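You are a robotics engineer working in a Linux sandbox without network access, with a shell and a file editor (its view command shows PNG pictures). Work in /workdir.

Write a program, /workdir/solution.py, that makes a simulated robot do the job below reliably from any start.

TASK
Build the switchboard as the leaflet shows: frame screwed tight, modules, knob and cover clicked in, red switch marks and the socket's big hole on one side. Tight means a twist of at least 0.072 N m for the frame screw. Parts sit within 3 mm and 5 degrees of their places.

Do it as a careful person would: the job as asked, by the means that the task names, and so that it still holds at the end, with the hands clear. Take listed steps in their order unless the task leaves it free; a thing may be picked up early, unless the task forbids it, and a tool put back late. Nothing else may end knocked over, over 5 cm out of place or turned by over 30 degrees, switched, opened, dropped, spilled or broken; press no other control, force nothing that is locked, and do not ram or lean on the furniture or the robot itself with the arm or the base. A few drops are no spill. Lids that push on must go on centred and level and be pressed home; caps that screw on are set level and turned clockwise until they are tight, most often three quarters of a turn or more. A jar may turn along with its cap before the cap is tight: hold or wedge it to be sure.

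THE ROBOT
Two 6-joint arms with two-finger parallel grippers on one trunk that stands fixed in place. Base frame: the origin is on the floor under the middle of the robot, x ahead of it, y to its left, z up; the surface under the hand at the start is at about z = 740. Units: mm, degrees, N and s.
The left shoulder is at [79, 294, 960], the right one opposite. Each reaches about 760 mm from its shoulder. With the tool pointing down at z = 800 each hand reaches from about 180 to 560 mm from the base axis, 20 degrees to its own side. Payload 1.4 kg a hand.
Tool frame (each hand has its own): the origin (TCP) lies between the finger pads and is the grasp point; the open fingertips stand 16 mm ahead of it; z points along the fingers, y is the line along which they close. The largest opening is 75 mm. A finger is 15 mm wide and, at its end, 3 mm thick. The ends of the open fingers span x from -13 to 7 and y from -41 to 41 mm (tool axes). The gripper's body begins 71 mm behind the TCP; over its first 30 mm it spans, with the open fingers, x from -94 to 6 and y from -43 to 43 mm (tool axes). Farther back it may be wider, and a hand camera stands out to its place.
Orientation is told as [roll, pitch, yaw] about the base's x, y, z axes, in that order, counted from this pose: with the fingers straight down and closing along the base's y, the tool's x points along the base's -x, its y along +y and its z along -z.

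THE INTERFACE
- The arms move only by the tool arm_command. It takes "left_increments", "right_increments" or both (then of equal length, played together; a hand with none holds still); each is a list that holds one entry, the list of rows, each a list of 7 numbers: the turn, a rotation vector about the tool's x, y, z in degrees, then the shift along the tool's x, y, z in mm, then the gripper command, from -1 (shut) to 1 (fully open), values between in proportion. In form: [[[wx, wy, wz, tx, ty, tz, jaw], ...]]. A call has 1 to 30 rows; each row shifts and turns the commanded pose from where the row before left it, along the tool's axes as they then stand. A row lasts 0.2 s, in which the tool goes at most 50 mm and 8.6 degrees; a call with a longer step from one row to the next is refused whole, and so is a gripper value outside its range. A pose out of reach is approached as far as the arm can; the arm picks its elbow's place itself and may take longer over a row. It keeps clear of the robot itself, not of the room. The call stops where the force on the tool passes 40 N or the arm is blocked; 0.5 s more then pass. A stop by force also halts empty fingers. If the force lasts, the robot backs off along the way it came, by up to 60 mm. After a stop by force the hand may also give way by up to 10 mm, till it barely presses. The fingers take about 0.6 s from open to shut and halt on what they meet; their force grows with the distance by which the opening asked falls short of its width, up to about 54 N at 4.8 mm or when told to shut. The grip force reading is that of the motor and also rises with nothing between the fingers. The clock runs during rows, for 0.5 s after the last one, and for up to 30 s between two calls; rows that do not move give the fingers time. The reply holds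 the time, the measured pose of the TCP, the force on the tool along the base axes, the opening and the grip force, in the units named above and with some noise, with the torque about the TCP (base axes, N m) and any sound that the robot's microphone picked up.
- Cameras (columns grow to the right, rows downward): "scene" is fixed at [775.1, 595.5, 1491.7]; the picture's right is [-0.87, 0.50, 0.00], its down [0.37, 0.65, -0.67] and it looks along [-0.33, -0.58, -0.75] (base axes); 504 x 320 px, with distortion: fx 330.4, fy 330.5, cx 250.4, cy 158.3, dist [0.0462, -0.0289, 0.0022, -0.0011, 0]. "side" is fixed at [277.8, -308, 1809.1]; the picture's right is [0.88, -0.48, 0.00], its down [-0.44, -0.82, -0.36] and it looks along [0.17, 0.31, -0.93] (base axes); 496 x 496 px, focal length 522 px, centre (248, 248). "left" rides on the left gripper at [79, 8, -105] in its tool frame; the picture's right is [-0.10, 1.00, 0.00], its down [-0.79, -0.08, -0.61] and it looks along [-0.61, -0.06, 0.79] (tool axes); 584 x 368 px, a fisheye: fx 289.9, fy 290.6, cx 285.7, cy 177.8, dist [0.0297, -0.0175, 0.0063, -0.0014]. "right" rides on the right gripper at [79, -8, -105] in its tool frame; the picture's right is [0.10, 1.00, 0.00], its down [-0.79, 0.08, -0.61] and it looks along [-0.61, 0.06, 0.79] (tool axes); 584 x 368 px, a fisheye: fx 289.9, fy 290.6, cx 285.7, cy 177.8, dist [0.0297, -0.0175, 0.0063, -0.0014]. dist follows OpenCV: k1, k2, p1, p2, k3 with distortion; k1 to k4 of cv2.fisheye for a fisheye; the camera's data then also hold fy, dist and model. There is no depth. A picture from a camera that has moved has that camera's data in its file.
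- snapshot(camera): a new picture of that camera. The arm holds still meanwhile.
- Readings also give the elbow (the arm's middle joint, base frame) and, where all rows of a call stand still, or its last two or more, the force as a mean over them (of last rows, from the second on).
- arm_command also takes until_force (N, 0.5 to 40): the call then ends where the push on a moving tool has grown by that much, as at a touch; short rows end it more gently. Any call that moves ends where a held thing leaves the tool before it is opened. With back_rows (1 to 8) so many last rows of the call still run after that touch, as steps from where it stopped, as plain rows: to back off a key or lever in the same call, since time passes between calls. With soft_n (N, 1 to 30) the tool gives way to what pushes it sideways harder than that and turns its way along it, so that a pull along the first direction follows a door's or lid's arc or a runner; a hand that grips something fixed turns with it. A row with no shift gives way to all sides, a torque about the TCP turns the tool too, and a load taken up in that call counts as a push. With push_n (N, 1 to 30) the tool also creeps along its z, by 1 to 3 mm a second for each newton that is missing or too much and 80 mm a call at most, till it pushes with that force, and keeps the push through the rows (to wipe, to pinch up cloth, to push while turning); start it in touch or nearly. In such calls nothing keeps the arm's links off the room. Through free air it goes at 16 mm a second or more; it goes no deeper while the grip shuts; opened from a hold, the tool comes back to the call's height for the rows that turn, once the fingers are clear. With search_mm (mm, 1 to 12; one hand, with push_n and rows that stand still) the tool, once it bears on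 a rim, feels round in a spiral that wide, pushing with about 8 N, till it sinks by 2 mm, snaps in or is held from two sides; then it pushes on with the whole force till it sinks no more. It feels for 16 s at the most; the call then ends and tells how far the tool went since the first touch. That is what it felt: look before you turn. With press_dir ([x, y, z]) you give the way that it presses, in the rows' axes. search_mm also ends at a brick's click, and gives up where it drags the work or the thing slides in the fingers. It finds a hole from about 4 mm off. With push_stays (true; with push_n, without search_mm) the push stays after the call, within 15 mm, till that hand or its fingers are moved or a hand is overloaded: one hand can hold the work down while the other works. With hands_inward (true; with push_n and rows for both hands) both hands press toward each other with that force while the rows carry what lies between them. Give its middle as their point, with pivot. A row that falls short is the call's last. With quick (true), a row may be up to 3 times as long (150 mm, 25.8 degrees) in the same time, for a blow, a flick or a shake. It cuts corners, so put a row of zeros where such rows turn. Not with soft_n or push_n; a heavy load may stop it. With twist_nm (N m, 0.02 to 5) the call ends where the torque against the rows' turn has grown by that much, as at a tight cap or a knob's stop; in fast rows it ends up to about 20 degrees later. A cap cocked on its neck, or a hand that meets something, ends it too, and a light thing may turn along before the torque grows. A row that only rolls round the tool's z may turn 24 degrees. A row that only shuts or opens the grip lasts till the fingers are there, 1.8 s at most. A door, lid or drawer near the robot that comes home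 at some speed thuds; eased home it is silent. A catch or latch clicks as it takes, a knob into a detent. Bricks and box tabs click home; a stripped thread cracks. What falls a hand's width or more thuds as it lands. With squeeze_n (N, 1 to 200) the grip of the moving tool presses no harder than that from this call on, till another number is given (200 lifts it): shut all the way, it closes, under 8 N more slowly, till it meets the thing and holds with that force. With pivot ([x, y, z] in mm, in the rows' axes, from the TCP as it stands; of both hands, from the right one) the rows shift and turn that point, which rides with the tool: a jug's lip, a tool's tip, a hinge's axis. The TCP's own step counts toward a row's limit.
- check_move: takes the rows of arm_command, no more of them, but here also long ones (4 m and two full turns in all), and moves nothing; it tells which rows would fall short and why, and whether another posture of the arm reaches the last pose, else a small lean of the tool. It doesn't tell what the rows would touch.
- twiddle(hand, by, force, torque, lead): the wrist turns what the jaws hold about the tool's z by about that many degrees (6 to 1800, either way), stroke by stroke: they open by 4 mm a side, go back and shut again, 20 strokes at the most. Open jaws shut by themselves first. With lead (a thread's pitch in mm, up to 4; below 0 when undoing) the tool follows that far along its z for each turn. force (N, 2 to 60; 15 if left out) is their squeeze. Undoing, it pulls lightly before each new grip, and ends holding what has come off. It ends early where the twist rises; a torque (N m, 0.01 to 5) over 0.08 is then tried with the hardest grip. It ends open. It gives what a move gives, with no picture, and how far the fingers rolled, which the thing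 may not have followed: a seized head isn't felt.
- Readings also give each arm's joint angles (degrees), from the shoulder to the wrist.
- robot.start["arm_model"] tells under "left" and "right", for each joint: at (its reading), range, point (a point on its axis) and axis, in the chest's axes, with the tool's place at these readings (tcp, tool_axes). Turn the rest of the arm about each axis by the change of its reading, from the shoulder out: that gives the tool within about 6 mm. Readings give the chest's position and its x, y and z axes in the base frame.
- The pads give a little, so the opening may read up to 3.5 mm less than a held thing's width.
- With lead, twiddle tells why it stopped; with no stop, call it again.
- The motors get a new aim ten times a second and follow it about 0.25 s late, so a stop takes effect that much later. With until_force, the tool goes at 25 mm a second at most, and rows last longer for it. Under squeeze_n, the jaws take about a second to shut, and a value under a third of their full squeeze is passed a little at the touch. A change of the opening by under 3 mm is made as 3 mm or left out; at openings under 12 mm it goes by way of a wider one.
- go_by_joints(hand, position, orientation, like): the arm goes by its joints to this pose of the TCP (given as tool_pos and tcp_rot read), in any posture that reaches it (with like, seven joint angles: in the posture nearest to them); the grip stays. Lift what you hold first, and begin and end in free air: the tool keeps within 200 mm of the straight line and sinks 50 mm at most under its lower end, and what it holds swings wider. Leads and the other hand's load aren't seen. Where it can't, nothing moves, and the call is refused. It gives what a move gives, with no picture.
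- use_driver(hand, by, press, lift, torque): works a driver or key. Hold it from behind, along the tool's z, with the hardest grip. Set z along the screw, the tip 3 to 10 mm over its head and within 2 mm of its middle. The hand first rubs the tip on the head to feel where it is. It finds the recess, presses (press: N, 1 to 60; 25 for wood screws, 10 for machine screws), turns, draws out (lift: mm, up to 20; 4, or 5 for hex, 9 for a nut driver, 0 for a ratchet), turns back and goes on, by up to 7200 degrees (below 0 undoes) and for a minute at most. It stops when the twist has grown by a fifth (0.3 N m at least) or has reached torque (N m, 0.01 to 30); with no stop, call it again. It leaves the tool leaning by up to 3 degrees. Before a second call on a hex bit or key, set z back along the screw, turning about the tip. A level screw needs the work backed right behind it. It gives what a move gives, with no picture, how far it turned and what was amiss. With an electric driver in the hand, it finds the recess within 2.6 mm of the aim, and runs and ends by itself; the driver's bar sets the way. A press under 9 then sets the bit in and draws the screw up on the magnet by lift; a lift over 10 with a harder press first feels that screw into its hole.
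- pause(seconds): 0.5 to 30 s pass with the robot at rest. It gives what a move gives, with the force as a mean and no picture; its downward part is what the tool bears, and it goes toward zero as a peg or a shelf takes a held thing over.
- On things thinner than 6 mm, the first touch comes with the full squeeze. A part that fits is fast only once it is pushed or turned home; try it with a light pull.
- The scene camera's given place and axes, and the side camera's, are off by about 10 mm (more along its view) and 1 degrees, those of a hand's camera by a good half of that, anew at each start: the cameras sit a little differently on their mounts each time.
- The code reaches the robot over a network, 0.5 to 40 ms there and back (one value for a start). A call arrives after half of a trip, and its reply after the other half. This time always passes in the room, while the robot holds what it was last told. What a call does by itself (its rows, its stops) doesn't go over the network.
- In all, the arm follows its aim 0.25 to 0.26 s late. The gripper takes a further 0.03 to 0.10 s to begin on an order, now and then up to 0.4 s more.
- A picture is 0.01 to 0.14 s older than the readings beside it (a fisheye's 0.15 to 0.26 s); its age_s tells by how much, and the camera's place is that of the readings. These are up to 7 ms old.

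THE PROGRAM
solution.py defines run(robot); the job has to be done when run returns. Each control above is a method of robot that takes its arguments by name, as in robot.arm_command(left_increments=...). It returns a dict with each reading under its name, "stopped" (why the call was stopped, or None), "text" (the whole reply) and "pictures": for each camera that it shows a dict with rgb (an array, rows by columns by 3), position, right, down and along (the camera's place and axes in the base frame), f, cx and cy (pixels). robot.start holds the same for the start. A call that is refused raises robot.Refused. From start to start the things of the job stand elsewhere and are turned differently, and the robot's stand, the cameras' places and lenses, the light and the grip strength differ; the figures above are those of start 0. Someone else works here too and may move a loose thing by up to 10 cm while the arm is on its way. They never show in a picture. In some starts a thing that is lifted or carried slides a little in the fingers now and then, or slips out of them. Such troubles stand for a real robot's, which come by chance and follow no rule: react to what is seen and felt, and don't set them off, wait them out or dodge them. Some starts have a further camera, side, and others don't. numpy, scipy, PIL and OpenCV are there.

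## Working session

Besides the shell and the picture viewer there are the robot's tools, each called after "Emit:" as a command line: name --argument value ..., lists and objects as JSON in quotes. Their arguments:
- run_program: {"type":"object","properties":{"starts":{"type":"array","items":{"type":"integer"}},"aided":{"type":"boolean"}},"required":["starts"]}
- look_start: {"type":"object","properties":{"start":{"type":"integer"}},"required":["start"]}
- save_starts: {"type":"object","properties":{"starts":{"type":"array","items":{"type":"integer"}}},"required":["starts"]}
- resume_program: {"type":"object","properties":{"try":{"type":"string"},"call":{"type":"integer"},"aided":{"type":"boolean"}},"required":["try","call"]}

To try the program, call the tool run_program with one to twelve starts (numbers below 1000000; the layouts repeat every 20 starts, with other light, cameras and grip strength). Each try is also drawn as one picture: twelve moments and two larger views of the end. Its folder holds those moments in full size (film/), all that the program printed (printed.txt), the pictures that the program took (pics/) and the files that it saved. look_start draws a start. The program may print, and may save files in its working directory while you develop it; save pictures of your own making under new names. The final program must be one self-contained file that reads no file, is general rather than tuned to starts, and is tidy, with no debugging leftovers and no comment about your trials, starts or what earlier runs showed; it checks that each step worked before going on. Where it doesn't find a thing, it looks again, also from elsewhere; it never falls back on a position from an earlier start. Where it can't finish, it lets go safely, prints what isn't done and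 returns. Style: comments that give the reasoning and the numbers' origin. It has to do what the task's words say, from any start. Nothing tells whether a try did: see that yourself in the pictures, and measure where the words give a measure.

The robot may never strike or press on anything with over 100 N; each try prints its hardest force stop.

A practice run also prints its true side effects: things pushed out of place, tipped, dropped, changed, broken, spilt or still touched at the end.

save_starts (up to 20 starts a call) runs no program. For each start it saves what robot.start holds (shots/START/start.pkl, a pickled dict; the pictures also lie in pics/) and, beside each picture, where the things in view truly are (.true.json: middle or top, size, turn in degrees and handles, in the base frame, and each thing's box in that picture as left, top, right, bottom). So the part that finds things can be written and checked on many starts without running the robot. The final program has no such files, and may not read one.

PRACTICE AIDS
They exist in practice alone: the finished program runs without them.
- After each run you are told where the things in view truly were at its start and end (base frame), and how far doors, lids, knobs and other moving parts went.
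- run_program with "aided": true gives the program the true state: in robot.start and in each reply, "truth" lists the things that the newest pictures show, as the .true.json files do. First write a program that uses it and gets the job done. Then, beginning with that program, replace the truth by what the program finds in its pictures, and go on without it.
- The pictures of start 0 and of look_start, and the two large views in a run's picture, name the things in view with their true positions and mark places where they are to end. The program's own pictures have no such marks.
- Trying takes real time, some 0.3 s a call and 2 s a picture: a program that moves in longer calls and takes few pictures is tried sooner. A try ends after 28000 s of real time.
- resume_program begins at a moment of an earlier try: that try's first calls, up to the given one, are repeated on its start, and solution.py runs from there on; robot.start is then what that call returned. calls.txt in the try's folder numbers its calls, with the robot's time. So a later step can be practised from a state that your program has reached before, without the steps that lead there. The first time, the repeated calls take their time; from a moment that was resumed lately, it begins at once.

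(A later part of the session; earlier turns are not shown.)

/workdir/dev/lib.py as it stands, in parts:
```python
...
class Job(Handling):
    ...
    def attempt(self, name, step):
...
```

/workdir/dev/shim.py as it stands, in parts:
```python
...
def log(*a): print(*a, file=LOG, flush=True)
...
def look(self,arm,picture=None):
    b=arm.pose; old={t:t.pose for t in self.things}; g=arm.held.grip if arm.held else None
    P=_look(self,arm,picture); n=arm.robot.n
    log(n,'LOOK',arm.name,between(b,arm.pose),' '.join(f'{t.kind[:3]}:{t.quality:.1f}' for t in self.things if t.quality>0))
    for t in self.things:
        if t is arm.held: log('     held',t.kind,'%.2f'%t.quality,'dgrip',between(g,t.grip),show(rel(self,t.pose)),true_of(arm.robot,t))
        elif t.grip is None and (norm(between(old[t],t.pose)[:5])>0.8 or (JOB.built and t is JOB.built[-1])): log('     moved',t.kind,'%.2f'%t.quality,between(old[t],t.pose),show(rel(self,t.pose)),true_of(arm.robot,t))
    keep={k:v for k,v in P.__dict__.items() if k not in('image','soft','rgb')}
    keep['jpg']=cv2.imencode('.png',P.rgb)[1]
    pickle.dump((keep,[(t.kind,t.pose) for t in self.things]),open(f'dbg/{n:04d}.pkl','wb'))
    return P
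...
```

Emit:
run_program --starts '[6,8,9,11]' --aided true

```text
start 6: the program ran to its end; ended at 2580 s after 1251 calls; force stops 0; side effects: none; picture: runs/029_start6/film.png
truly, at the start (base frame, mm): module frame middle [575.0, -75.0, 763.0], turned -90.0 degrees; fuse module middle [460.0, 145.0, 765.0], turned -90.0 degrees; indicator module middle [460.0, 265.0, 765.0], turned -90.0 degrees; switch module middle [550.0, 145.0, 765.0], turned -90.0 degrees; switch module middle [550.0, 205.0, 765.0], turned -90.0 degrees; switch module middle [550.0, 265.0, 765.0], turned -90.0 degrees; switch module middle [640.0, 205.0, 765.0], turned -90.0 degrees; bell module middle [460.0, 205.0, 765.0], turned -90.0 degrees; dimmer module middle [460.0, -310.0, 768.0], turned -90.0 degrees; socket module middle [460.0, -395.0, 763.0], turned -90.0 degrees; dimmer knob middle [545.0, -310.0, 756.0], turned -90.0 degrees; cover plate middle [680.0, -75.0, 763.0], turned -90.0 degrees; switchboard case middle [470.0, -75.0, 768.0], turned -90.0 degrees; yellow t-shirt middle [549.0, 492.0, 772.0], its own corners (two of the hem, then the upper outer ends) [[545.0, 571.0, 741.0], [553.0, 499.0, 741.0], [451.0, 443.0, 741.0], [626.0, 547.0, 741.0]], the middle of its top edge [526.0, 408.0, 745.0], 20% lying open; switchboard board middle [570.0, -75.0, 749.0], turned -90.0 degrees
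truly, at the end (base frame, mm): module frame middle [472.0, -72.0, 787.0], turned -90.0 degrees; frame screw middle [463.0, 20.0, 755.0], turned 173.0 degrees; fuse module middle [461.0, 146.0, 765.0], turned -90.0 degrees; indicator module middle [461.0, 266.0, 765.0], turned -90.0 degrees; switch module middle [551.0, 146.0, 765.0], turned -90.0 degrees; switch module middle [551.0, 206.0, 765.0], turned -90.0 degrees; switch module middle [551.0, 266.0, 765.0], turned -90.0 degrees; switch module middle [641.0, 206.0, 765.0], turned -90.0 degrees; bell module middle [461.0, 206.0, 765.0], turned -90.0 degrees; dimmer module middle [461.0, -309.0, 768.0], turned -90.0 degrees; socket module middle [461.0, -394.0, 763.0], turned -90.0 degrees; dimmer knob middle [546.0, -309.0, 756.0], turned -90.0 degrees; cover plate middle [681.0, -74.0, 763.0], turned -90.0 degrees; switchboard case middle [472.0, -73.0, 768.0], turned -90.0 degrees; yellow t-shirt middle [549.0, 492.0, 772.0], its own corners (two of the hem, then the upper outer ends) [[545.0, 571.0, 741.0], [553.0, 499.0, 741.0], [451.0, 443.0, 741.0], [626.0, 547.0, 741.0]], the middle of its top edge [526.0, 408.0, 745.0], 20% lying open; cross screwdriver middle [621.0, -409.0, 763.0], turned 180.0 degrees
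474 Trouble with tightening the left screw: the screw does not come tight on the frame
731 Trouble with tightening the left screw: the screw does not come tight on the frame
987 Trouble with tightening the left screw: the screw does not come tight on the frame
1244 Trouble with tightening the left screw: the screw does not come tight on the frame
1247 GAVE UP 4 tightening the left screw
1251 real 6589 s

start 8: the program ran to its end; ended at 2473 s after 1192 calls; force stops 0; side effects: none; picture: runs/029_start8/film.png
truly, at the start (base frame, mm): module frame middle [575.0, -75.0, 763.0], turned -90.0 degrees; frame screw middle [625.0, -305.0, 759.0], turned -90.0 degrees; fuse module middle [460.0, 145.0, 765.0], turned -90.0 degrees; indicator module middle [460.0, 265.0, 765.0], turned -90.0 degrees; switch module middle [550.0, 145.0, 765.0], turned -90.0 degrees; switch module middle [550.0, 205.0, 765.0], turned -90.0 degrees; switch module middle [550.0, 265.0, 765.0], turned -90.0 degrees; switch module middle [640.0, 205.0, 765.0], turned -90.0 degrees; bell module middle [460.0, 205.0, 765.0], turned -90.0 degrees; dimmer module middle [460.0, -310.0, 768.0], turned -90.0 degrees; socket module middle [460.0, -395.0, 763.0], turned -90.0 degrees; dimmer knob middle [545.0, -310.0, 756.0], turned -90.0 degrees; cover plate middle [680.0, -75.0, 763.0], turned -90.0 degrees; yellow t-shirt middle [549.0, 492.0, 772.0], its own corners (two of the hem, then the upper outer ends) [[545.0, 571.0, 741.0], [553.0, 499.0, 741.0], [451.0, 443.0, 741.0], [626.0, 547.0, 741.0]], the middle of its top edge [526.0, 408.0, 745.0], 20% lying open; cross screwdriver middle [620.0, -410.0, 763.0], turned -180.0 degrees
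truly, at the end (base frame, mm): module frame middle [472.0, -74.0, 787.0], turned -90.0 degrees; frame screw middle [468.0, 122.0, 751.0], turned 12.0 degrees; fuse module middle [461.0, 146.0, 765.0], turned -90.0 degrees; indicator module middle [461.0, 266.0, 765.0], turned -90.0 degrees; switch module middle [551.0, 146.0, 765.0], turned -90.0 degrees; switch module middle [551.0, 206.0, 765.0], turned -90.0 degrees; switch module middle [551.0, 266.0, 765.0], turned -90.0 degrees; switch module middle [641.0, 206.0, 765.0], turned -90.0 degrees; bell module middle [461.0, 206.0, 765.0], turned -90.0 degrees; dimmer module middle [461.0, -309.0, 768.0], turned -90.0 degrees; socket module middle [460.0, -394.0, 763.0], turned -90.0 degrees; dimmer knob middle [546.0, -309.0, 756.0], turned -90.0 degrees; cover plate middle [681.0, -74.0, 763.0], turned -90.0 degrees; yellow t-shirt middle [549.0, 492.0, 772.0], its own corners (two of the hem, then the upper outer ends) [[545.0, 571.0, 741.0], [553.0, 499.0, 741.0], [451.0, 443.0, 741.0], [626.0, 547.0, 741.0]], the middle of its top edge [526.0, 408.0, 745.0], 20% lying open; switchboard case middle [471.0, -74.0, 768.0], turned -90.0 degrees; cross screwdriver middle [620.0, -409.0, 763.0], turned 180.0 degrees
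416 Trouble with tightening the left screw: the screw does not come tight on the frame
672 Trouble with tightening the left screw: the screw does not come tight on the frame
928 Trouble with tightening the left screw: the screw does not come tight on the frame
1185 Trouble with tightening the left screw: the screw does not come tight on the frame
1188 GAVE UP 4 tightening the left screw
1192 real 6086 s

start 9: the program ran to its end; ended at 2108 s after 1638 calls; force stops 0; side effects: none; picture: runs/029_start9/film.png
truly, at the start (base frame, mm): module frame middle [575.0, -75.0, 763.0], turned -90.0 degrees; fuse module middle [460.0, 145.0, 765.0], turned -90.0 degrees; indicator module middle [460.0, 265.0, 765.0], turned -90.0 degrees; switch module middle [550.0, 145.0, 765.0], turned -90.0 degrees; switch module middle [550.0, 205.0, 765.0], turned -90.0 degrees; switch module middle [550.0, 265.0, 765.0], turned -90.0 degrees; switch module middle [640.0, 205.0, 765.0], turned -90.0 degrees; bell module middle [460.0, 205.0, 765.0], turned -90.0 degrees; dimmer module middle [460.0, -310.0, 768.0], turned -90.0 degrees; socket module middle [460.0, -395.0, 763.0], turned -90.0 degrees; dimmer knob middle [545.0, -310.0, 756.0], turned -90.0 degrees; cover plate middle [680.0, -75.0, 763.0], turned -90.0 degrees; yellow t-shirt middle [549.0, 492.0, 772.0], its own corners (two of the hem, then the upper outer ends) [[545.0, 571.0, 741.0], [553.0, 499.0, 741.0], [451.0, 443.0, 741.0], [626.0, 547.0, 741.0]], the middle of its top edge [526.0, 408.0, 745.0], 20% lying open
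truly, at the end (base frame, mm): module frame middle [472.0, -73.0, 787.0], turned -90.0 degrees; frame screw middle [472.0, -221.0, 785.0], turned -98.0 degrees; fuse module middle [473.0, 52.0, 789.0], turned -89.0 degrees; indicator module middle [472.0, 27.0, 789.0], turned -90.0 degrees; switch module middle [472.0, 2.0, 790.0], turned -90.0 degrees; switch module middle [472.0, -23.0, 789.0], turned -90.0 degrees; switch module middle [472.0, -73.0, 790.0], turned -90.0 degrees; switch module middle [472.0, -48.0, 789.0], turned -90.0 degrees; bell module middle [472.0, -98.0, 790.0], turned -90.0 degrees; dimmer module middle [475.0, -135.0, 803.0], turned -90.0 degrees; socket module middle [461.0, -394.0, 763.0], turned -90.0 degrees; dimmer knob middle [546.0, -309.0, 756.0], turned -90.0 degrees; cover plate middle [681.0, -74.0, 763.0], turned -90.0 degrees; yellow t-shirt middle [549.0, 492.0, 772.0], its own corners (two of the hem, then the upper outer ends) [[545.0, 571.0, 741.0], [553.0, 499.0, 741.0], [451.0, 443.0, 741.0], [626.0, 547.0, 741.0]], the middle of its top edge [526.0, 408.0, 745.0], 20% lying open; switchboard case middle [472.0, -73.0, 768.0], turned -90.0 degrees; cross screwdriver middle [621.0, -409.0, 763.0], turned 180.0 degrees
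711 Trouble with clicking in the switch in slot 3: the switch does not snap in
1229 Trouble with setting the dimmer in slot 8: the right arm does not reach [471.0, -137.0, 855.0]
1379 Trouble with clicking in the dimmer in slot 8: the dimmer does not snap in
1467 Trouble with clicking in the dimmer in slot 8: the dimmer does not snap in
1549 Trouble with clicking in the dimmer in slot 8: the dimmer does not snap in
1631 Trouble with clicking in the dimmer in slot 8: the dimmer does not snap in
1634 GAVE UP 21 clicking in the dimmer in slot 8
1638 real 4666 s

start 11: the program ran to its end; ended at 2036 s after 1532 calls; force stops 0; side effects: none; picture: runs/029_start11/film.png
truly, at the start (base frame, mm): module frame middle [575.0, -75.0, 763.0], turned -90.0 degrees; fuse module middle [460.0, 145.0, 765.0], turned -90.0 degrees; indicator module middle [460.0, 265.0, 765.0], turned -90.0 degrees; switch module middle [550.0, 145.0, 765.0], turned -90.0 degrees; switch module middle [550.0, 205.0, 765.0], turned -90.0 degrees; switch module middle [550.0, 265.0, 765.0], turned -90.0 degrees; switch module middle [640.0, 205.0, 765.0], turned -90.0 degrees; bell module middle [460.0, 205.0, 765.0], turned -90.0 degrees; dimmer module middle [460.0, -310.0, 768.0], turned -90.0 degrees; socket module middle [460.0, -395.0, 763.0], turned -90.0 degrees; dimmer knob middle [545.0, -310.0, 756.0], turned -90.0 degrees; cover plate middle [680.0, -75.0, 763.0], turned -90.0 degrees; switchboard case middle [470.0, -75.0, 768.0], turned -90.0 degrees; yellow t-shirt middle [549.0, 492.0, 772.0], its own corners (two of the hem, then the upper outer ends) [[545.0, 571.0, 741.0], [553.0, 499.0, 741.0], [451.0, 443.0, 741.0], [626.0, 547.0, 741.0]],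 the middle of its top edge [526.0, 408.0, 745.0], 20% lying open; switchboard board middle [570.0, -75.0, 749.0], turned -90.0 degrees
truly, at the end (base frame, mm): module frame middle [475.0, -74.0, 791.0], turned -90.0 degrees; frame screw middle [474.0, 74.0, 789.0], turned -99.0 degrees; fuse module middle [474.0, 51.0, 793.0], turned -90.0 degrees; indicator module middle [474.0, 26.0, 794.0], turned -90.0 degrees; switch module middle [474.0, 1.0, 794.0], turned -90.0 degrees; switch module middle [474.0, -24.0, 794.0], turned -90.0 degrees; switch module middle [474.0, -74.0, 793.0], turned -90.0 degrees; switch module middle [474.0, -49.0, 794.0], turned -90.0 degrees; bell module middle [474.0, -99.0, 793.0], turned -90.0 degrees; dimmer module middle [474.0, -136.0, 797.0], turned -90.0 degrees; socket module middle [474.0, -186.0, 792.0], turned -90.0 degrees; dimmer knob middle [472.0, -136.0, 815.0], turned -90.0 degrees; cover plate middle [473.0, -74.0, 802.0], turned -90.0 degrees; yellow t-shirt middle [549.0, 492.0, 772.0], its own corners (two of the hem, then the upper outer ends) [[545.0, 571.0, 741.0], [553.0, 499.0, 741.0], [451.0, 443.0, 741.0], [626.0, 547.0, 741.0]], the middle of its top edge [526.0, 408.0, 745.0], 20% lying open; switchboard case middle [476.0, -74.0, 772.0], turned -90.0 degrees; cross screwdriver middle [620.0, -409.0, 763.0], turned -180.0 degrees
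1031 Trouble with clicking in the switch in slot 5: the switch does not snap in
1532 real 4375 s
```

```bash
cd /workdir
for s in 6 8 9 11; do echo == $s; grep -E "STEP|PRINT" runs/029_start$s/log.txt | awk '{printf "%s:%s ", $1, $3} END {print ""}'; done; ls runs/029_start6; head -5 runs/029_start6/calls.txt
```

```text
== 6
0:0 26:1 70:2 175:3 221:4 474:Trouble 731:Trouble 987:Trouble 1244:Trouble 1247:GAVE 1251:real 
== 8
0:0 26:1 70:2 115:3 163:4 416:Trouble 672:Trouble 928:Trouble 1185:Trouble 1188:GAVE 1192:real 
== 9
0:0 26:1 69:2 123:3 168:4 300:5 432:6 476:7 517:8 562:9 583:10 627:11 711:Trouble 749:12 799:13 881:14 929:15 971:16 1020:17 1103:18 1148:19 1208:20 1229:Trouble 1296:21 1379:Trouble 1467:Trouble 1549:Trouble 1631:Trouble 1634:GAVE 1638:real 
== 11
0:0 26:1 70:2 123:3 181:4 313:5 444:6 525:7 543:8 586:9 643:10 689:11 769:12 816:13 894:14 947:15 1031:Trouble 1068:16 1120:17 1160:18 1206:19 1248:20 1294:21 1313:22 1359:23 1377:24 1427:25 1444:26 1510:27 1532:real 
calls.txt
dbg
end.ck
film
film.png
k00.ck
k01.ck
k02.ck
k03.ck
k04.ck
log.txt
pics
printed.txt
solution.py
1 1.6 s arm_command
2 3.2 s arm_command
3 3.9 s arm_command
4 3.9 s snapshot
5 10.8 s arm_command
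```

View /workdir/runs/029_start11/film.png

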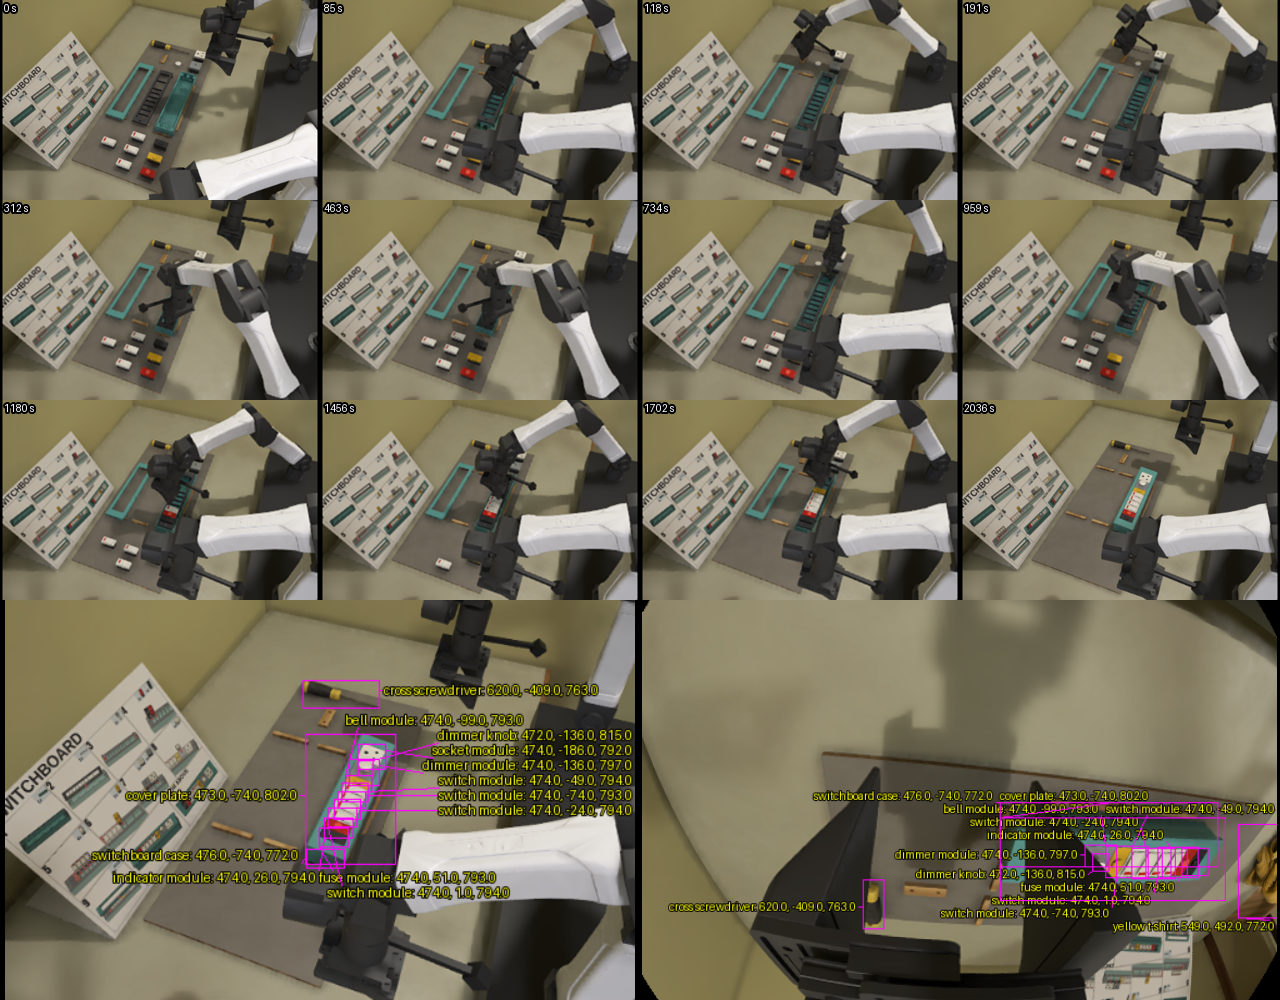

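```bash
cd /workdir && cat > dev/lg.sh <<'EOF'
#!/bin/bash
# lg.sh RUN from to [cols]: compact log
awk -v a=$2 -v b=$3 '{ if ($1 ~ /^[0-9]+$/) n=$1; if (n>=a && n<=b) print }' /workdir/runs/$1/log.txt | grep -vE "TEXT stops so far: [0-9]+(, the hardest at [0-9]+ N)?$|CHECKPOINT" | sed -E 's/\] [a-z]{3}:[0-9].*/]/; s/ +/ /g; s/\[ /[/g; s/ \]/]/g; s/ Tz [-0-9.]+//; s/ tip//; s/\{.squeeze_n.: 200\}//; s/ g [0-9.]+//; s/(miss \[[^]]*\])\[[^]]*\]/\1/; s/nudge<nudge<//; s/<attempt.*//; s/([a-z_]+<[a-z_]+)<[a-z_]+$/\1/; s/\.( |\])/\1/g; s/ yaw / y/; s/ tilt / t/; s/\.0([], ])/\1/g' | cut -c1-${4:-170}
EOF
dev/lg.sh 029_start8 70 115
```

```text
70 LOOK right [0.3 0.1 -0.1 -0 -0.1 -0]
 moved frame 0.81 [-0.1 0.4 0.1 -0 0.1 0.1] [470 -74.5 782.1][-0 0.1 0.1] true [470, -74, 787] y-90 t0 z [782, 792]
70 STEP 2 setting the left screw
71 r 1 [465.1 -76 807.6] lag [1.5 0.7 5.6] F [0.8 -1 -1.8] w 24.2 move<go
72 r 9 [623.3 -305.5 816.1] lag [0.7 -0.3 -0.7] F [-14.5 -0.1 -0.4] w 24.2 move<go
73 r 2 [623.5 -305.1 808.2] lag [1 -0.9 -1.5] F [-5.5 0.8 -0.2] w 24.2 miss [-0.2 0.6 0.8] pick
74 r 1 [623.5 -305.2 808.3] lag [0.9 -0.9 -1.6] F [-4.9 0.6 -0.8] w 24.2 rest<pick
75 LOOK right [-0.7 1 -0.8 -0.1 0 0]
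 moved frame 0.00 [0.2 0 0 -0 0 0] [470 -74.5 782.1][-0 0.1 0.1] true [470, -74, 787] y-90 t0 z [782, 792]
76 r 6 [625.4 -305.5 784.7] lag [-1.1 -1.1 -4] F [4 0.7 0.4] w 24.2 miss [2.1 0.2 2.4] pick
77 r 1 [625.4 -305.5 784.7] lag [-1.1 -1.1 -4] F [2.5 0.2 0.9] w 24.2 rest<pick
78 LOOK right [0 0.4 0.1 -0 0.1 -0]
 moved frame 0.00 [-0 0.1 -0 0 -0 0] [470 -74.5 782.1][-0 0.1 0.1] true [470, -74, 787] y-90 t0 z [782, 792]
79 r 3 [622.3 -305.5 772] lag [-0 -1.4 -1.7] F [-6.3 -0.4 1.3] w 24.2 miss [-1.1 0.2 -2.3] creep
80 r 1 [624.5 -305.3 770.3] lag [-1 -1.9 -3.7] F [10.9 -0.1 -1.1] w 24.2 miss [1 0.5 2.1] creep
81 r 2 [622.5 -306.4 765.1] lag [-0.1 -1.4 -3.6] F [0.1 0.6 0.6] w 24.2 miss [-0.9 -0.5 -0.1] creep
82 r 1 [622.1 -306.3 760.9] lag [1.1 -0.9 -1.2] F [-5.3 -0.4 -0.6] w 24.2 miss [-1.2 -0.5 -2.4] creep
83 r 1 [623.6 -306 761.5] lag [0.9 -0.7 -0.5] F [-1.9 0.6 0.1] w 24.2 miss [0.2 -0.2 -0.7] creep
84 r 3 [624.4 -306.5 762.8] lag [0.1 -0.2 -1.8] F [-4.2 -0.8 -0.5] w 7.7  grip<pick
85 r 4 [622.6 -306.4 780.5] lag [1.6 -0.2 7.4] F [-1.7 0.4 -1.8] w 7.7 move<rise
86 r 1 [623.2 -306.5 782.3] lag [1.1 0 5.6] F [1.1 0.3 -1.5] w 7.7 rest<rise
87 LOOK right [0.1 -0 0.1 -0 0 -0]
 moved frame 0.00 [0 0 0 -0 -0 0] [470 -74.5 782.1][-0 0.1 0.1] true [470, -74, 787] y-90 t0 z [782, 792]
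 held screw 0.90 dgrip [0.8 0.6 -1 0.8 2.1 0.1] [625.1 -306.1 767.3][0.4 2.6 -0.1] true [625, -305, 779] y-90 t4 z [768, 790]
88 r 2 [623.5 -307 824.8] lag [-0.4 0.3 3.3] F [-2.9 0.6 -1.6] w 7.7 move<go
89 r 14 [468.2 71.5 838.7] lag [-1.1 1.2 -0.3] F [-3.4 -5.5 -1.6] w 7.7 move<go
90 r 2 [467.3 71.8 832.2] lag [-1.4 1.9 -2.2] F [-1.9 -3.1 -0.3] w 7.7 miss [0.3 -0.8 1.9] close_in
91 r 1 [467.3 71.8 832.3] lag [-1.4 1.9 -2.3] F [-3.4 -3 -0.7] w 7.7 rest<close_in
92 LOOK right [0.8 -0.8 0.8 -0.1 0 -0.1]
 moved frame 0.91 [0 -0.2 0.1 0 -0 0] [470 -74.7 782.1][0 0 0.1] true [470, -74, 787] y-90 t0 z [782, 792]
 held screw 1.00 dgrip [3 0.2 -1.8 0.3 2 0] [472.6 71.7 814.8][0.4 2.3 -0.1] true [469, 72, 828] y-90 t4 z [817, 840]
93 r 3 [461.7 71.8 812.1] lag [0.2 1.9 5.8] F [4.4 4.2 0.1] w 7.7 miss [-1.5 -0.1 -7.9] close_in
94 r 1 [461.6 71.7 812] lag [0.3 1.9 5.9] F [4 3.6 -0.8] w 7.7 rest<close_in
95 LOOK right [0.3 -0.1 0.5 0 0.1 -0]
 moved frame 0.93 [0 -0 0 -0 -0 0] [469.9 -74.7 782.2][0 0 0.1] true [470, -74, 787] y-90 t0 z [782, 792]
 held screw 0.95 dgrip [1.3 0.1 -0.8 0.4 0.6 0] [468.8 72.1 794.3][-0.7 1.2 0.2] true [463, 72, 808] y-90 t4 z [797, 820]
96 r 1 [461.4 72.7 809.3] lag [0.7 1.4 4.5] F [7.9 7.4 -0.9] w 7.7 miss [-0.5 0.4 1.4] creep
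97 r 1 [461.9 72.9 806.9] lag [0.8 0.9 3.7] F [-4.1 -6.2 -0.4] w 7.7 miss [-0 0.6 0.7] creep
98 r 1 [463.1 73.3 806.8] lag [-0.3 -0 1.1] F [1.3 0.7 0.5] w 7.7 miss [1.1 1 2.5] creep
99 r 1 [462.4 72.3 805.9] lag [-0.8 -0.1 -0.5] F [1.3 2.2 0.5] w 7.7 miss [0.5 0.1 1.5] creep
100 r 1 [461.7 71.6 806.4] lag [-0.6 0.5 -1] F [-2.5 -3.1 0.3] w 7.7 miss [-0.1 -0.5 0.5] sink
102 r 60 [461.9 71.9 805] lag [-4.6 -2.9 -9] F [2.3 2.9 2.4] w 7.7 feel_around<sink
103 r 1 [462.6 71.1 804.9] lag [-5.2 -1.8 -9.6] F [2.4 3.2 3.8] w 7.7 miss [0.7 -1 0.5] creep
104 r 1 [462.2 71.5 804.9] lag [-5.5 -1.2 -10.3] F [2.2 3.8 4] w 7.7 miss [0.3 -0.6 0.6] creep
105 r 1 [461.2 72.3 804.7] lag [-4.9 -1.1 -12.8] F [2.8 3.4 3.8] w 7.7 miss [-0.7 0.1 2.5] creep
106 r 1 [457.3 69.1 805.9] lag [-1.4 1.9 -3] F [-2.2 -4.1 -1] w 7.7 ease<sink
107 r 2 [458.7 73.6 805.1] lag [1.7 0.5 -2.4] F [-6.9 -9.1 -0.9] w 7.7 miss [-2.9 1.4 -0.5] sink
109 r 60 [460.4 73.9 805] lag [-3.9 -2.8 -10.5] F [0.2 1.2 3.1] w 7.7 feel_around<sink
110 r 2 [460.3 74.3 804.8] lag [-2.3 -4.6 -18.7] F [4.5 7.1 4.4] w 7.7 miss [-1.5 2 8] creep
111 r 2 [457.3 69.7 805.8] lag [0.4 -0.2 -2.7] F [-3.4 -4.7 0.1] w 7.7 ease<release
112 r 3 [457.2 69.8 805.8] lag [0.5 -0.5 -2.8] F [0.1 0.8 -0.1] w 17.8 grip<release
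113 r 4 [456.7 68.4 825.2] lag [0.3 1.3 5.7] F [1.9 0.3 -0.6] w 17.8 move<rise
114 r 1 [456.7 68.4 825.1] lag [0.4 1.3 5.8] F [0.4 1 -1] w 17.8 rest<rise
115 LOOK right [0.9 0.5 -0.5 -0 -0 -0]
 moved screw 0.70 [0.5 0.2 0.3 0.3 0.2 -0.1] [469.6 72.9 779.6][0.3 0.3 0] true [459, 72, 803] y-90 t0 z [792, 814]
115 STEP 3 setting the right screw
```

```bash
cd /workdir && sed -i 's/if (JOB.built and t is JOB.built\[-1\])/XX/; s/or (JOB.built and t is JOB.built\[-1\]))/or (JOB.built and t is JOB.built[-1] and t.quality>0 and t.kind!="frame"))/' dev/shim.py && dev/lg.sh 029_start6 84 175 | grep -v "moved frame" | grep -vE "rest<|move<go" | cut -c1-140
```

```text
84 r 3 [624.9 -305.8 761.5] lag [-0.3 -0.2 -0.8] F [-3.2 -0.6 0.7] w 7.8  grip<pick
85 r 4 [622.5 -305.8 779.8] lag [2.2 -0.1 6.6] F [-0.9 -0.1 -1.6] w 7.8 move<rise
87 LOOK right [0.2 -0.1 0.1 -0 0 0]
 held screw 0.88 dgrip [0.9 0.1 0.2 0.2 -2.8 0] [623.6 -305.7 766.2][0.2 -2.3 3.3] true [623, -305, 777] y-90 t2 z [766, 788]
90 r 2 [470.3 72.7 832.2] lag [-1.7 0.8 -3.8] F [6.8 7.9 1.1] w 7.8 miss [1.7 0.1 3.1] close_in
92 LOOK right [-0.8 -0.1 0.8 -0 0 -0.1]
 held screw 0.70 dgrip [-0 0 -0 0 0.2 0] [471.6 73 817.1][0.1 0.5 3.5] true [471, 73, 828] y-90 t3 z [817, 840]
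93 r 3 [466.4 70.9 810.6] lag [1.2 2.2 3.8] F [-6.3 -6.6 -0.4] w 7.8 miss [-2.5 -1.5 -6.4] close_in
95 LOOK right [-0.2 -0.3 0 0 0.1 -0]
 held screw 1.00 dgrip [2.4 0.2 -1.1 0.5 -1.6 0] [469.5 71.2 796.2][0.3 -0.8 3.1] true [467, 71, 809] y-91 t3 z [797, 820]
96 r 1 [468.6 74.4 814.3] lag [-0.3 0.2 -3.5] F [-5.6 -6.8 -0.1] w 7.8 miss [1.6 1.9 7] creep
97 r 2 [467.9 72.9 806.5] lag [-1.3 -0.4 -4.6] F [-1.7 -1.9 0.9] w 7.8 miss [1 0.6 1.1] creep
98 r 1 [467.6 72.7 805.2] lag [-2 -0.8 -6.1] F [3.5 3.1 2.7] w 7.8 miss [0.7 0.3 1.5] creep
99 r 1 [467 73.4 804.4] lag [-2.1 -1.9 -8.6] F [-5.8 -6.3 1.2] w 7.8 miss [0.1 1.1 2.5] creep
100 r 1 [467.9 72.7 804.7] lag [-3.1 -2.2 -11.5] F [-0.4 -0.8 2.2] w 7.8 miss [1 0.3 2.9] creep
101 r 1 [464.6 69.8 806.7] lag [-0 0.6 -4.1] F [-3.1 -3.2 -0.3] w 7.8 ease<sink
102 r 1 [466.6 72.7 805.5] lag [0.3 0.2 -2.9] F [3.6 3.4 1.7] w 7.8 miss [-0.2 0.4 -1.2] sink
104 r 60 [467.3 73 804.7] lag [-4.2 -3 -9.5] F [-1 -0.8 1.1] w 7.8 feel_around<sink
105 r 1 [467.8 71.9 804.4] lag [-5 -2.6 -12] F [-7.4 -7.7 1.9] w 7.8 miss [0.8 -0.5 2.5] creep
106 r 1 [464.5 69 806.4] lag [-2 0.3 -4.1] F [-0.2 -0.3 -0.3] w 7.8 ease<insert
107 r 3 [465 68.9 821.6] lag [-0.5 0 1.7] F [5 6.2 -0.3] w 7.8 move<rise
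109 r 2 [465.5 71.2 817.7] lag [0.9 0.9 1.7] F [-0.1 -0.7 0] w 7.8 miss [-1.4 -1 0.4] insert
111 LOOK right [0.4 0.2 -0.3 -0 -0 -0.1]
 held screw 1.00 dgrip [1 0.1 -0.7 0.2 0.5 0] [468.3 72 802.5][-0 1 3.7] true [465, 72, 815] y-90 t5 z [804, 827]
112 r 1 [467 71.9 813.6] lag [-0.4 1.2 3.2] F [7 8 -0.5] w 7.8 miss [1.2 -0.4 -1.5] creep
113 r 1 [465.4 72.7 812.8] lag [-0 0.7 3.7] F [2.8 2.4 -0.1] w 7.8 miss [-0.3 0.5 -0.6] creep
114 r 1 [465.3 72.7 812.7] lag [0.4 0.3 2.6] F [1.7 1.1 0.4] w 7.8 miss [-0.4 0.5 1.1] creep
115 r 1 [465.9 72.1 812.7] lag [0.4 0.4 -0.2] F [0.6 -0.9 0] w 7.8 miss [0.1 -0 2.9] creep
116 r 1 [466.4 73.3 810.3] lag [-0.2 -0.6 -2.5] F [5.1 5.7 0.8] w 7.8 miss [0.6 1 2.3] creep
117 r 1 [465.6 71.8 807.3] lag [-0 -0.3 -3.7] F [-2.7 -2 -0.7] w 7.8 miss [-0.2 -0.3 1.2] creep
118 r 1 [466.1 71.7 805.7] lag [-0.4 0.2 -5.1] F [1.6 1.4 0.4] w 7.8 miss [0.3 -0.5 1.3] creep
119 r 1 [465.8 73.7 805.1] lag [-0.4 -1.2 -7.6] F [0.3 -0.9 2.8] w 7.8 miss [0.1 1.4 2.5] creep
120 r 1 [467.5 71.9 805.5] lag [-2 -0.8 -10.6] F [8.1 8.9 3.2] w 7.8 miss [1.6 -0.5 3] creep
121 r 1 [466.4 71.7 805.1] lag [-1 -0.7 -1.6] F [-4 -3.5 -0.9] w 7.8 ease<sink
122 r 1 [464.8 72.3 806] lag [-0.1 -0.9 -2.6] F [5.9 6.1 0.1] w 7.8 miss [-0.8 0.2 0.9] sink
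124 r 60 [465.2 71.7 805.5] lag [-4.2 -3.3 -9.9] F [7 8.8 2.5] w 7.8 feel_around<sink
125 r 1 [465.5 71.4 805.1] lag [-3.9 -2.3 -12.5] F [5.8 5.1 5.4] w 7.8 miss [-0.3 -0.7 2.6] creep
126 r 1 [465.2 70.8 805] lag [-3.6 -1.9 -1.9] F [-1.9 -1.8 -0.9] w 7.8 ease<insert
127 r 3 [464.4 70.1 817.6] lag [0.7 0.6 4.4] F [-8 -8.2 -0.3] w 7.8 move<rise
129 r 1 [466.2 71.5 819.7] lag [-0.2 1.5 2.3] F [-6.1 -6.5 -1.5] w 7.8 miss [0.4 -0.7 1.7] insert
131 LOOK right [0.1 0.3 0 0 0 0]
 held screw 1.00 dgrip [0.6 0 -0.4 0.1 0.4 -0] [470 73 804.5][0 0.5 3.4] true [466, 73, 818] y-90 t4 z [806, 829]
132 r 1 [465.2 72.3 816.9] lag [0 0.6 2.2] F [-1.3 -1.4 -1.1] w 7.8 miss [0.3 0.1 -0.5] creep
133 r 1 [466 71.6 814.8] lag [-1 1.1 3.1] F [8 8.2 -1.2] w 7.8 miss [1 -0.6 -0.8] creep
134 r 1 [465.4 72 814.3] lag [-1.3 1.3 2.5] F [9.8 10.1 0.5] w 7.8 miss [0.4 -0.1 0.5] creep
135 r 1 [463.7 72 811.1] lag [-0 1.3 3.4] F [3.5 3.4 0.6] w 7.8 miss [-1.3 0 -0.9] creep
136 r 1 [465.9 73.7 816.1] lag [-0.8 -0.1 -2.5] F [-4.1 -4.2 -0.7] w 7.8 miss [0.9 1.4 5.8] creep
137 r 2 [466.6 71.9 808.2] lag [-2.3 0.1 -2.2] F [7 8.4 0.7] w 7.8 miss [1.4 -0.4 -0.2] creep
138 r 1 [464 72.7 806.9] lag [-1.3 -0.5 -2.5] F [-2.8 -2.8 -0.3] w 7.8 miss [-1 0.7 0.3] creep
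139 r 1 [464.6 71.9 805.5] lag [-0.8 -0.3 -3.2] F [3.5 3.8 0.1] w 7.8 miss [-0.4 -0.2 0.7] creep
140 r 1 [465.8 71.5 805.6] lag [-1.5 0.4 -5.9] F [8 8.8 1.9] w 7.8 miss [0.7 -0.6 2.6] creep
141 r 1 [465.1 73.3 805.3] lag [-1.6 -0.6 -8.1] F [1 1.4 1.5] w 7.8 miss [0.1 1.1 2.2] creep
142 r 1 [465.4 72.9 805.4] lag [-1.9 -0.2 -2.1] F [-1.9 -2.8 -0.4] w 7.8 ease<sink
143 r 1 [465.5 72.9 805.5] lag [-2.3 -0.9 -2.1] F [1.4 1.7 0.2] w 7.8 miss [0.4 0.7 0.1] sink
145 r 60 [464.4 72.2 805.4] lag [-5.2 -3.4 -10.3] F [5 5.7 1.7] w 7.8 feel_around<sink
146 r 1 [465.3 70.9 804.5] lag [-5.5 -2.2 -11.9] F [-4.7 -3.9 4.9] w 7.8 miss [0.2 -1.1 1.5] creep
147 r 1 [463.7 69.9 804.9] lag [-4 -1.2 -2.4] F [-9.3 -9.8 -0.6] w 7.8 ease<insert
148 r 3 [463.2 71.1 822.9] lag [0.5 -1.3 -1.1] F [5.8 6.9 0.1] w 7.8 move<rise
150 r 1 [464.8 71.7 817.1] lag [-0.1 -0.3 1] F [4.2 4.6 0.5] w 7.8 miss [-0.2 -0.3 -1.4] insert
152 LOOK right [0.6 0.5 -0.2 0 -0 -0.1]
 held screw 0.96 dgrip [0.3 0 -0.2 0.1 0.2 -0] [468.6 71.4 799.4][-0 0.5 3.4] true [464, 72, 813] y-90 t4 z [802, 824]
153 r 1 [463.5 71.4 814.2] lag [1.2 1.6 0.5] F [-2.4 -2.2 -0.2] w 7.8 miss [-1 -0.7 2] creep
154 r 1 [466 74.1 815] lag [-0.1 -0.2 -3.9] F [1.6 1.8 1.6] w 7.8 miss [1.4 1.7 4.5] creep
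155 r 2 [465.2 73.1 808.1] lag [-0.6 -1.1 -3.3] F [0.3 0.6 1] w 7.8 miss [0.6 0.9 -0.6] creep
156 r 1 [464.2 72.8 807.6] lag [-0.3 -1.8 -4] F [5.6 5.9 1.5] w 7.8 miss [-0.4 0.7 0.8] creep
157 r 1 [464.6 72.2 805.2] lag [-0.3 -1.8 -4.2] F [4.1 3.4 1.7] w 7.8 miss [0 0.1 0.2] creep
158 r 1 [465 72 805] lag [-0.7 -1.8 -6] F [1.5 2.9 0.2] w 7.8 miss [0.4 -0.1 1.8] creep
159 r 1 [465.6 72.6 805.3] lag [-1.6 -2.2 -8] F [4.1 5.5 3.1] w 7.8 miss [0.9 0.4 2] creep
160 r 1 [465.1 72.7 805.7] lag [-1.1 -2.3 -2.4] F [5.2 6.7 0.4] w 7.8 ease<sink
161 r 1 [464.7 70.2 804.8] lag [-1.2 -0.5 -1.6] F [-9.4 -9.7 -0.4] w 7.8 miss [-0 -1.8 -0.8] sink
163 r 60 [464.8 70.4 805.3] lag [-5.1 -3.6 -10.8] F [5.3 5.6 2.7] w 7.8 feel_around<sink
164 r 1 [463.8 71.1 804.4] lag [-4.3 -2.5 -12] F [-3.6 -4.1 1.6] w 7.8 miss [-0.9 -0.9 1.2] creep
165 r 1 [464.1 71.9 804.7] lag [-3.8 -2.2 -15.6] F [-3.1 -4.1 3.4] w 7.8 miss [-0.5 -0.1 3.5] creep
166 r 1 [461.3 67.8 805.1] lag [-1.2 1.7 -2.5] F [-8.8 -8.3 -1] w 7.8 ease<sink
167 r 2 [464.2 72.9 805.8] lag [-0.8 1 -3.4] F [1.7 1.7 0.8] w 7.8 miss [-0.3 0.8 0.9] sink
169 r 60 [464.7 72.6 805] lag [-5.2 -1.9 -9.6] F [0.1 -0.1 1.8] w 7.8 feel_around<sink
170 r 2 [465.3 72.8 804.3] lag [-5.8 -2.4 -18.1] F [6.4 5.8 7.5] w 7.8 miss [0.6 0.7 8.5] creep
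171 r 2 [461.3 70.3 807.9] lag [-2 0.1 -5.7] F [-5.7 -6.4 -0.1] w 7.8 ease<release
172 r 3 [460.9 69.4 803.7] lag [-1.7 0.8 -1.7] F [-2.6 -2.3 -0.9] w 17.8 grip<release
173 r 4 [459.4 67.2 821.2] lag [1.3 1.9 7.4] F [-1.3 -1.6 -2.3] w 17.8 move<rise
175 LOOK right [-0.1 -0.1 0.1 -0 0 -0]
 moved screw 0.57 [0.4 0.3 0.4 0.4 0.1 -0.1] [469.5 72.5 779.6][0.5 0.2 3.5] true [463, 70, 803] y-90 t0 z [792, 814]
175 STEP 3 setting the right screw
```

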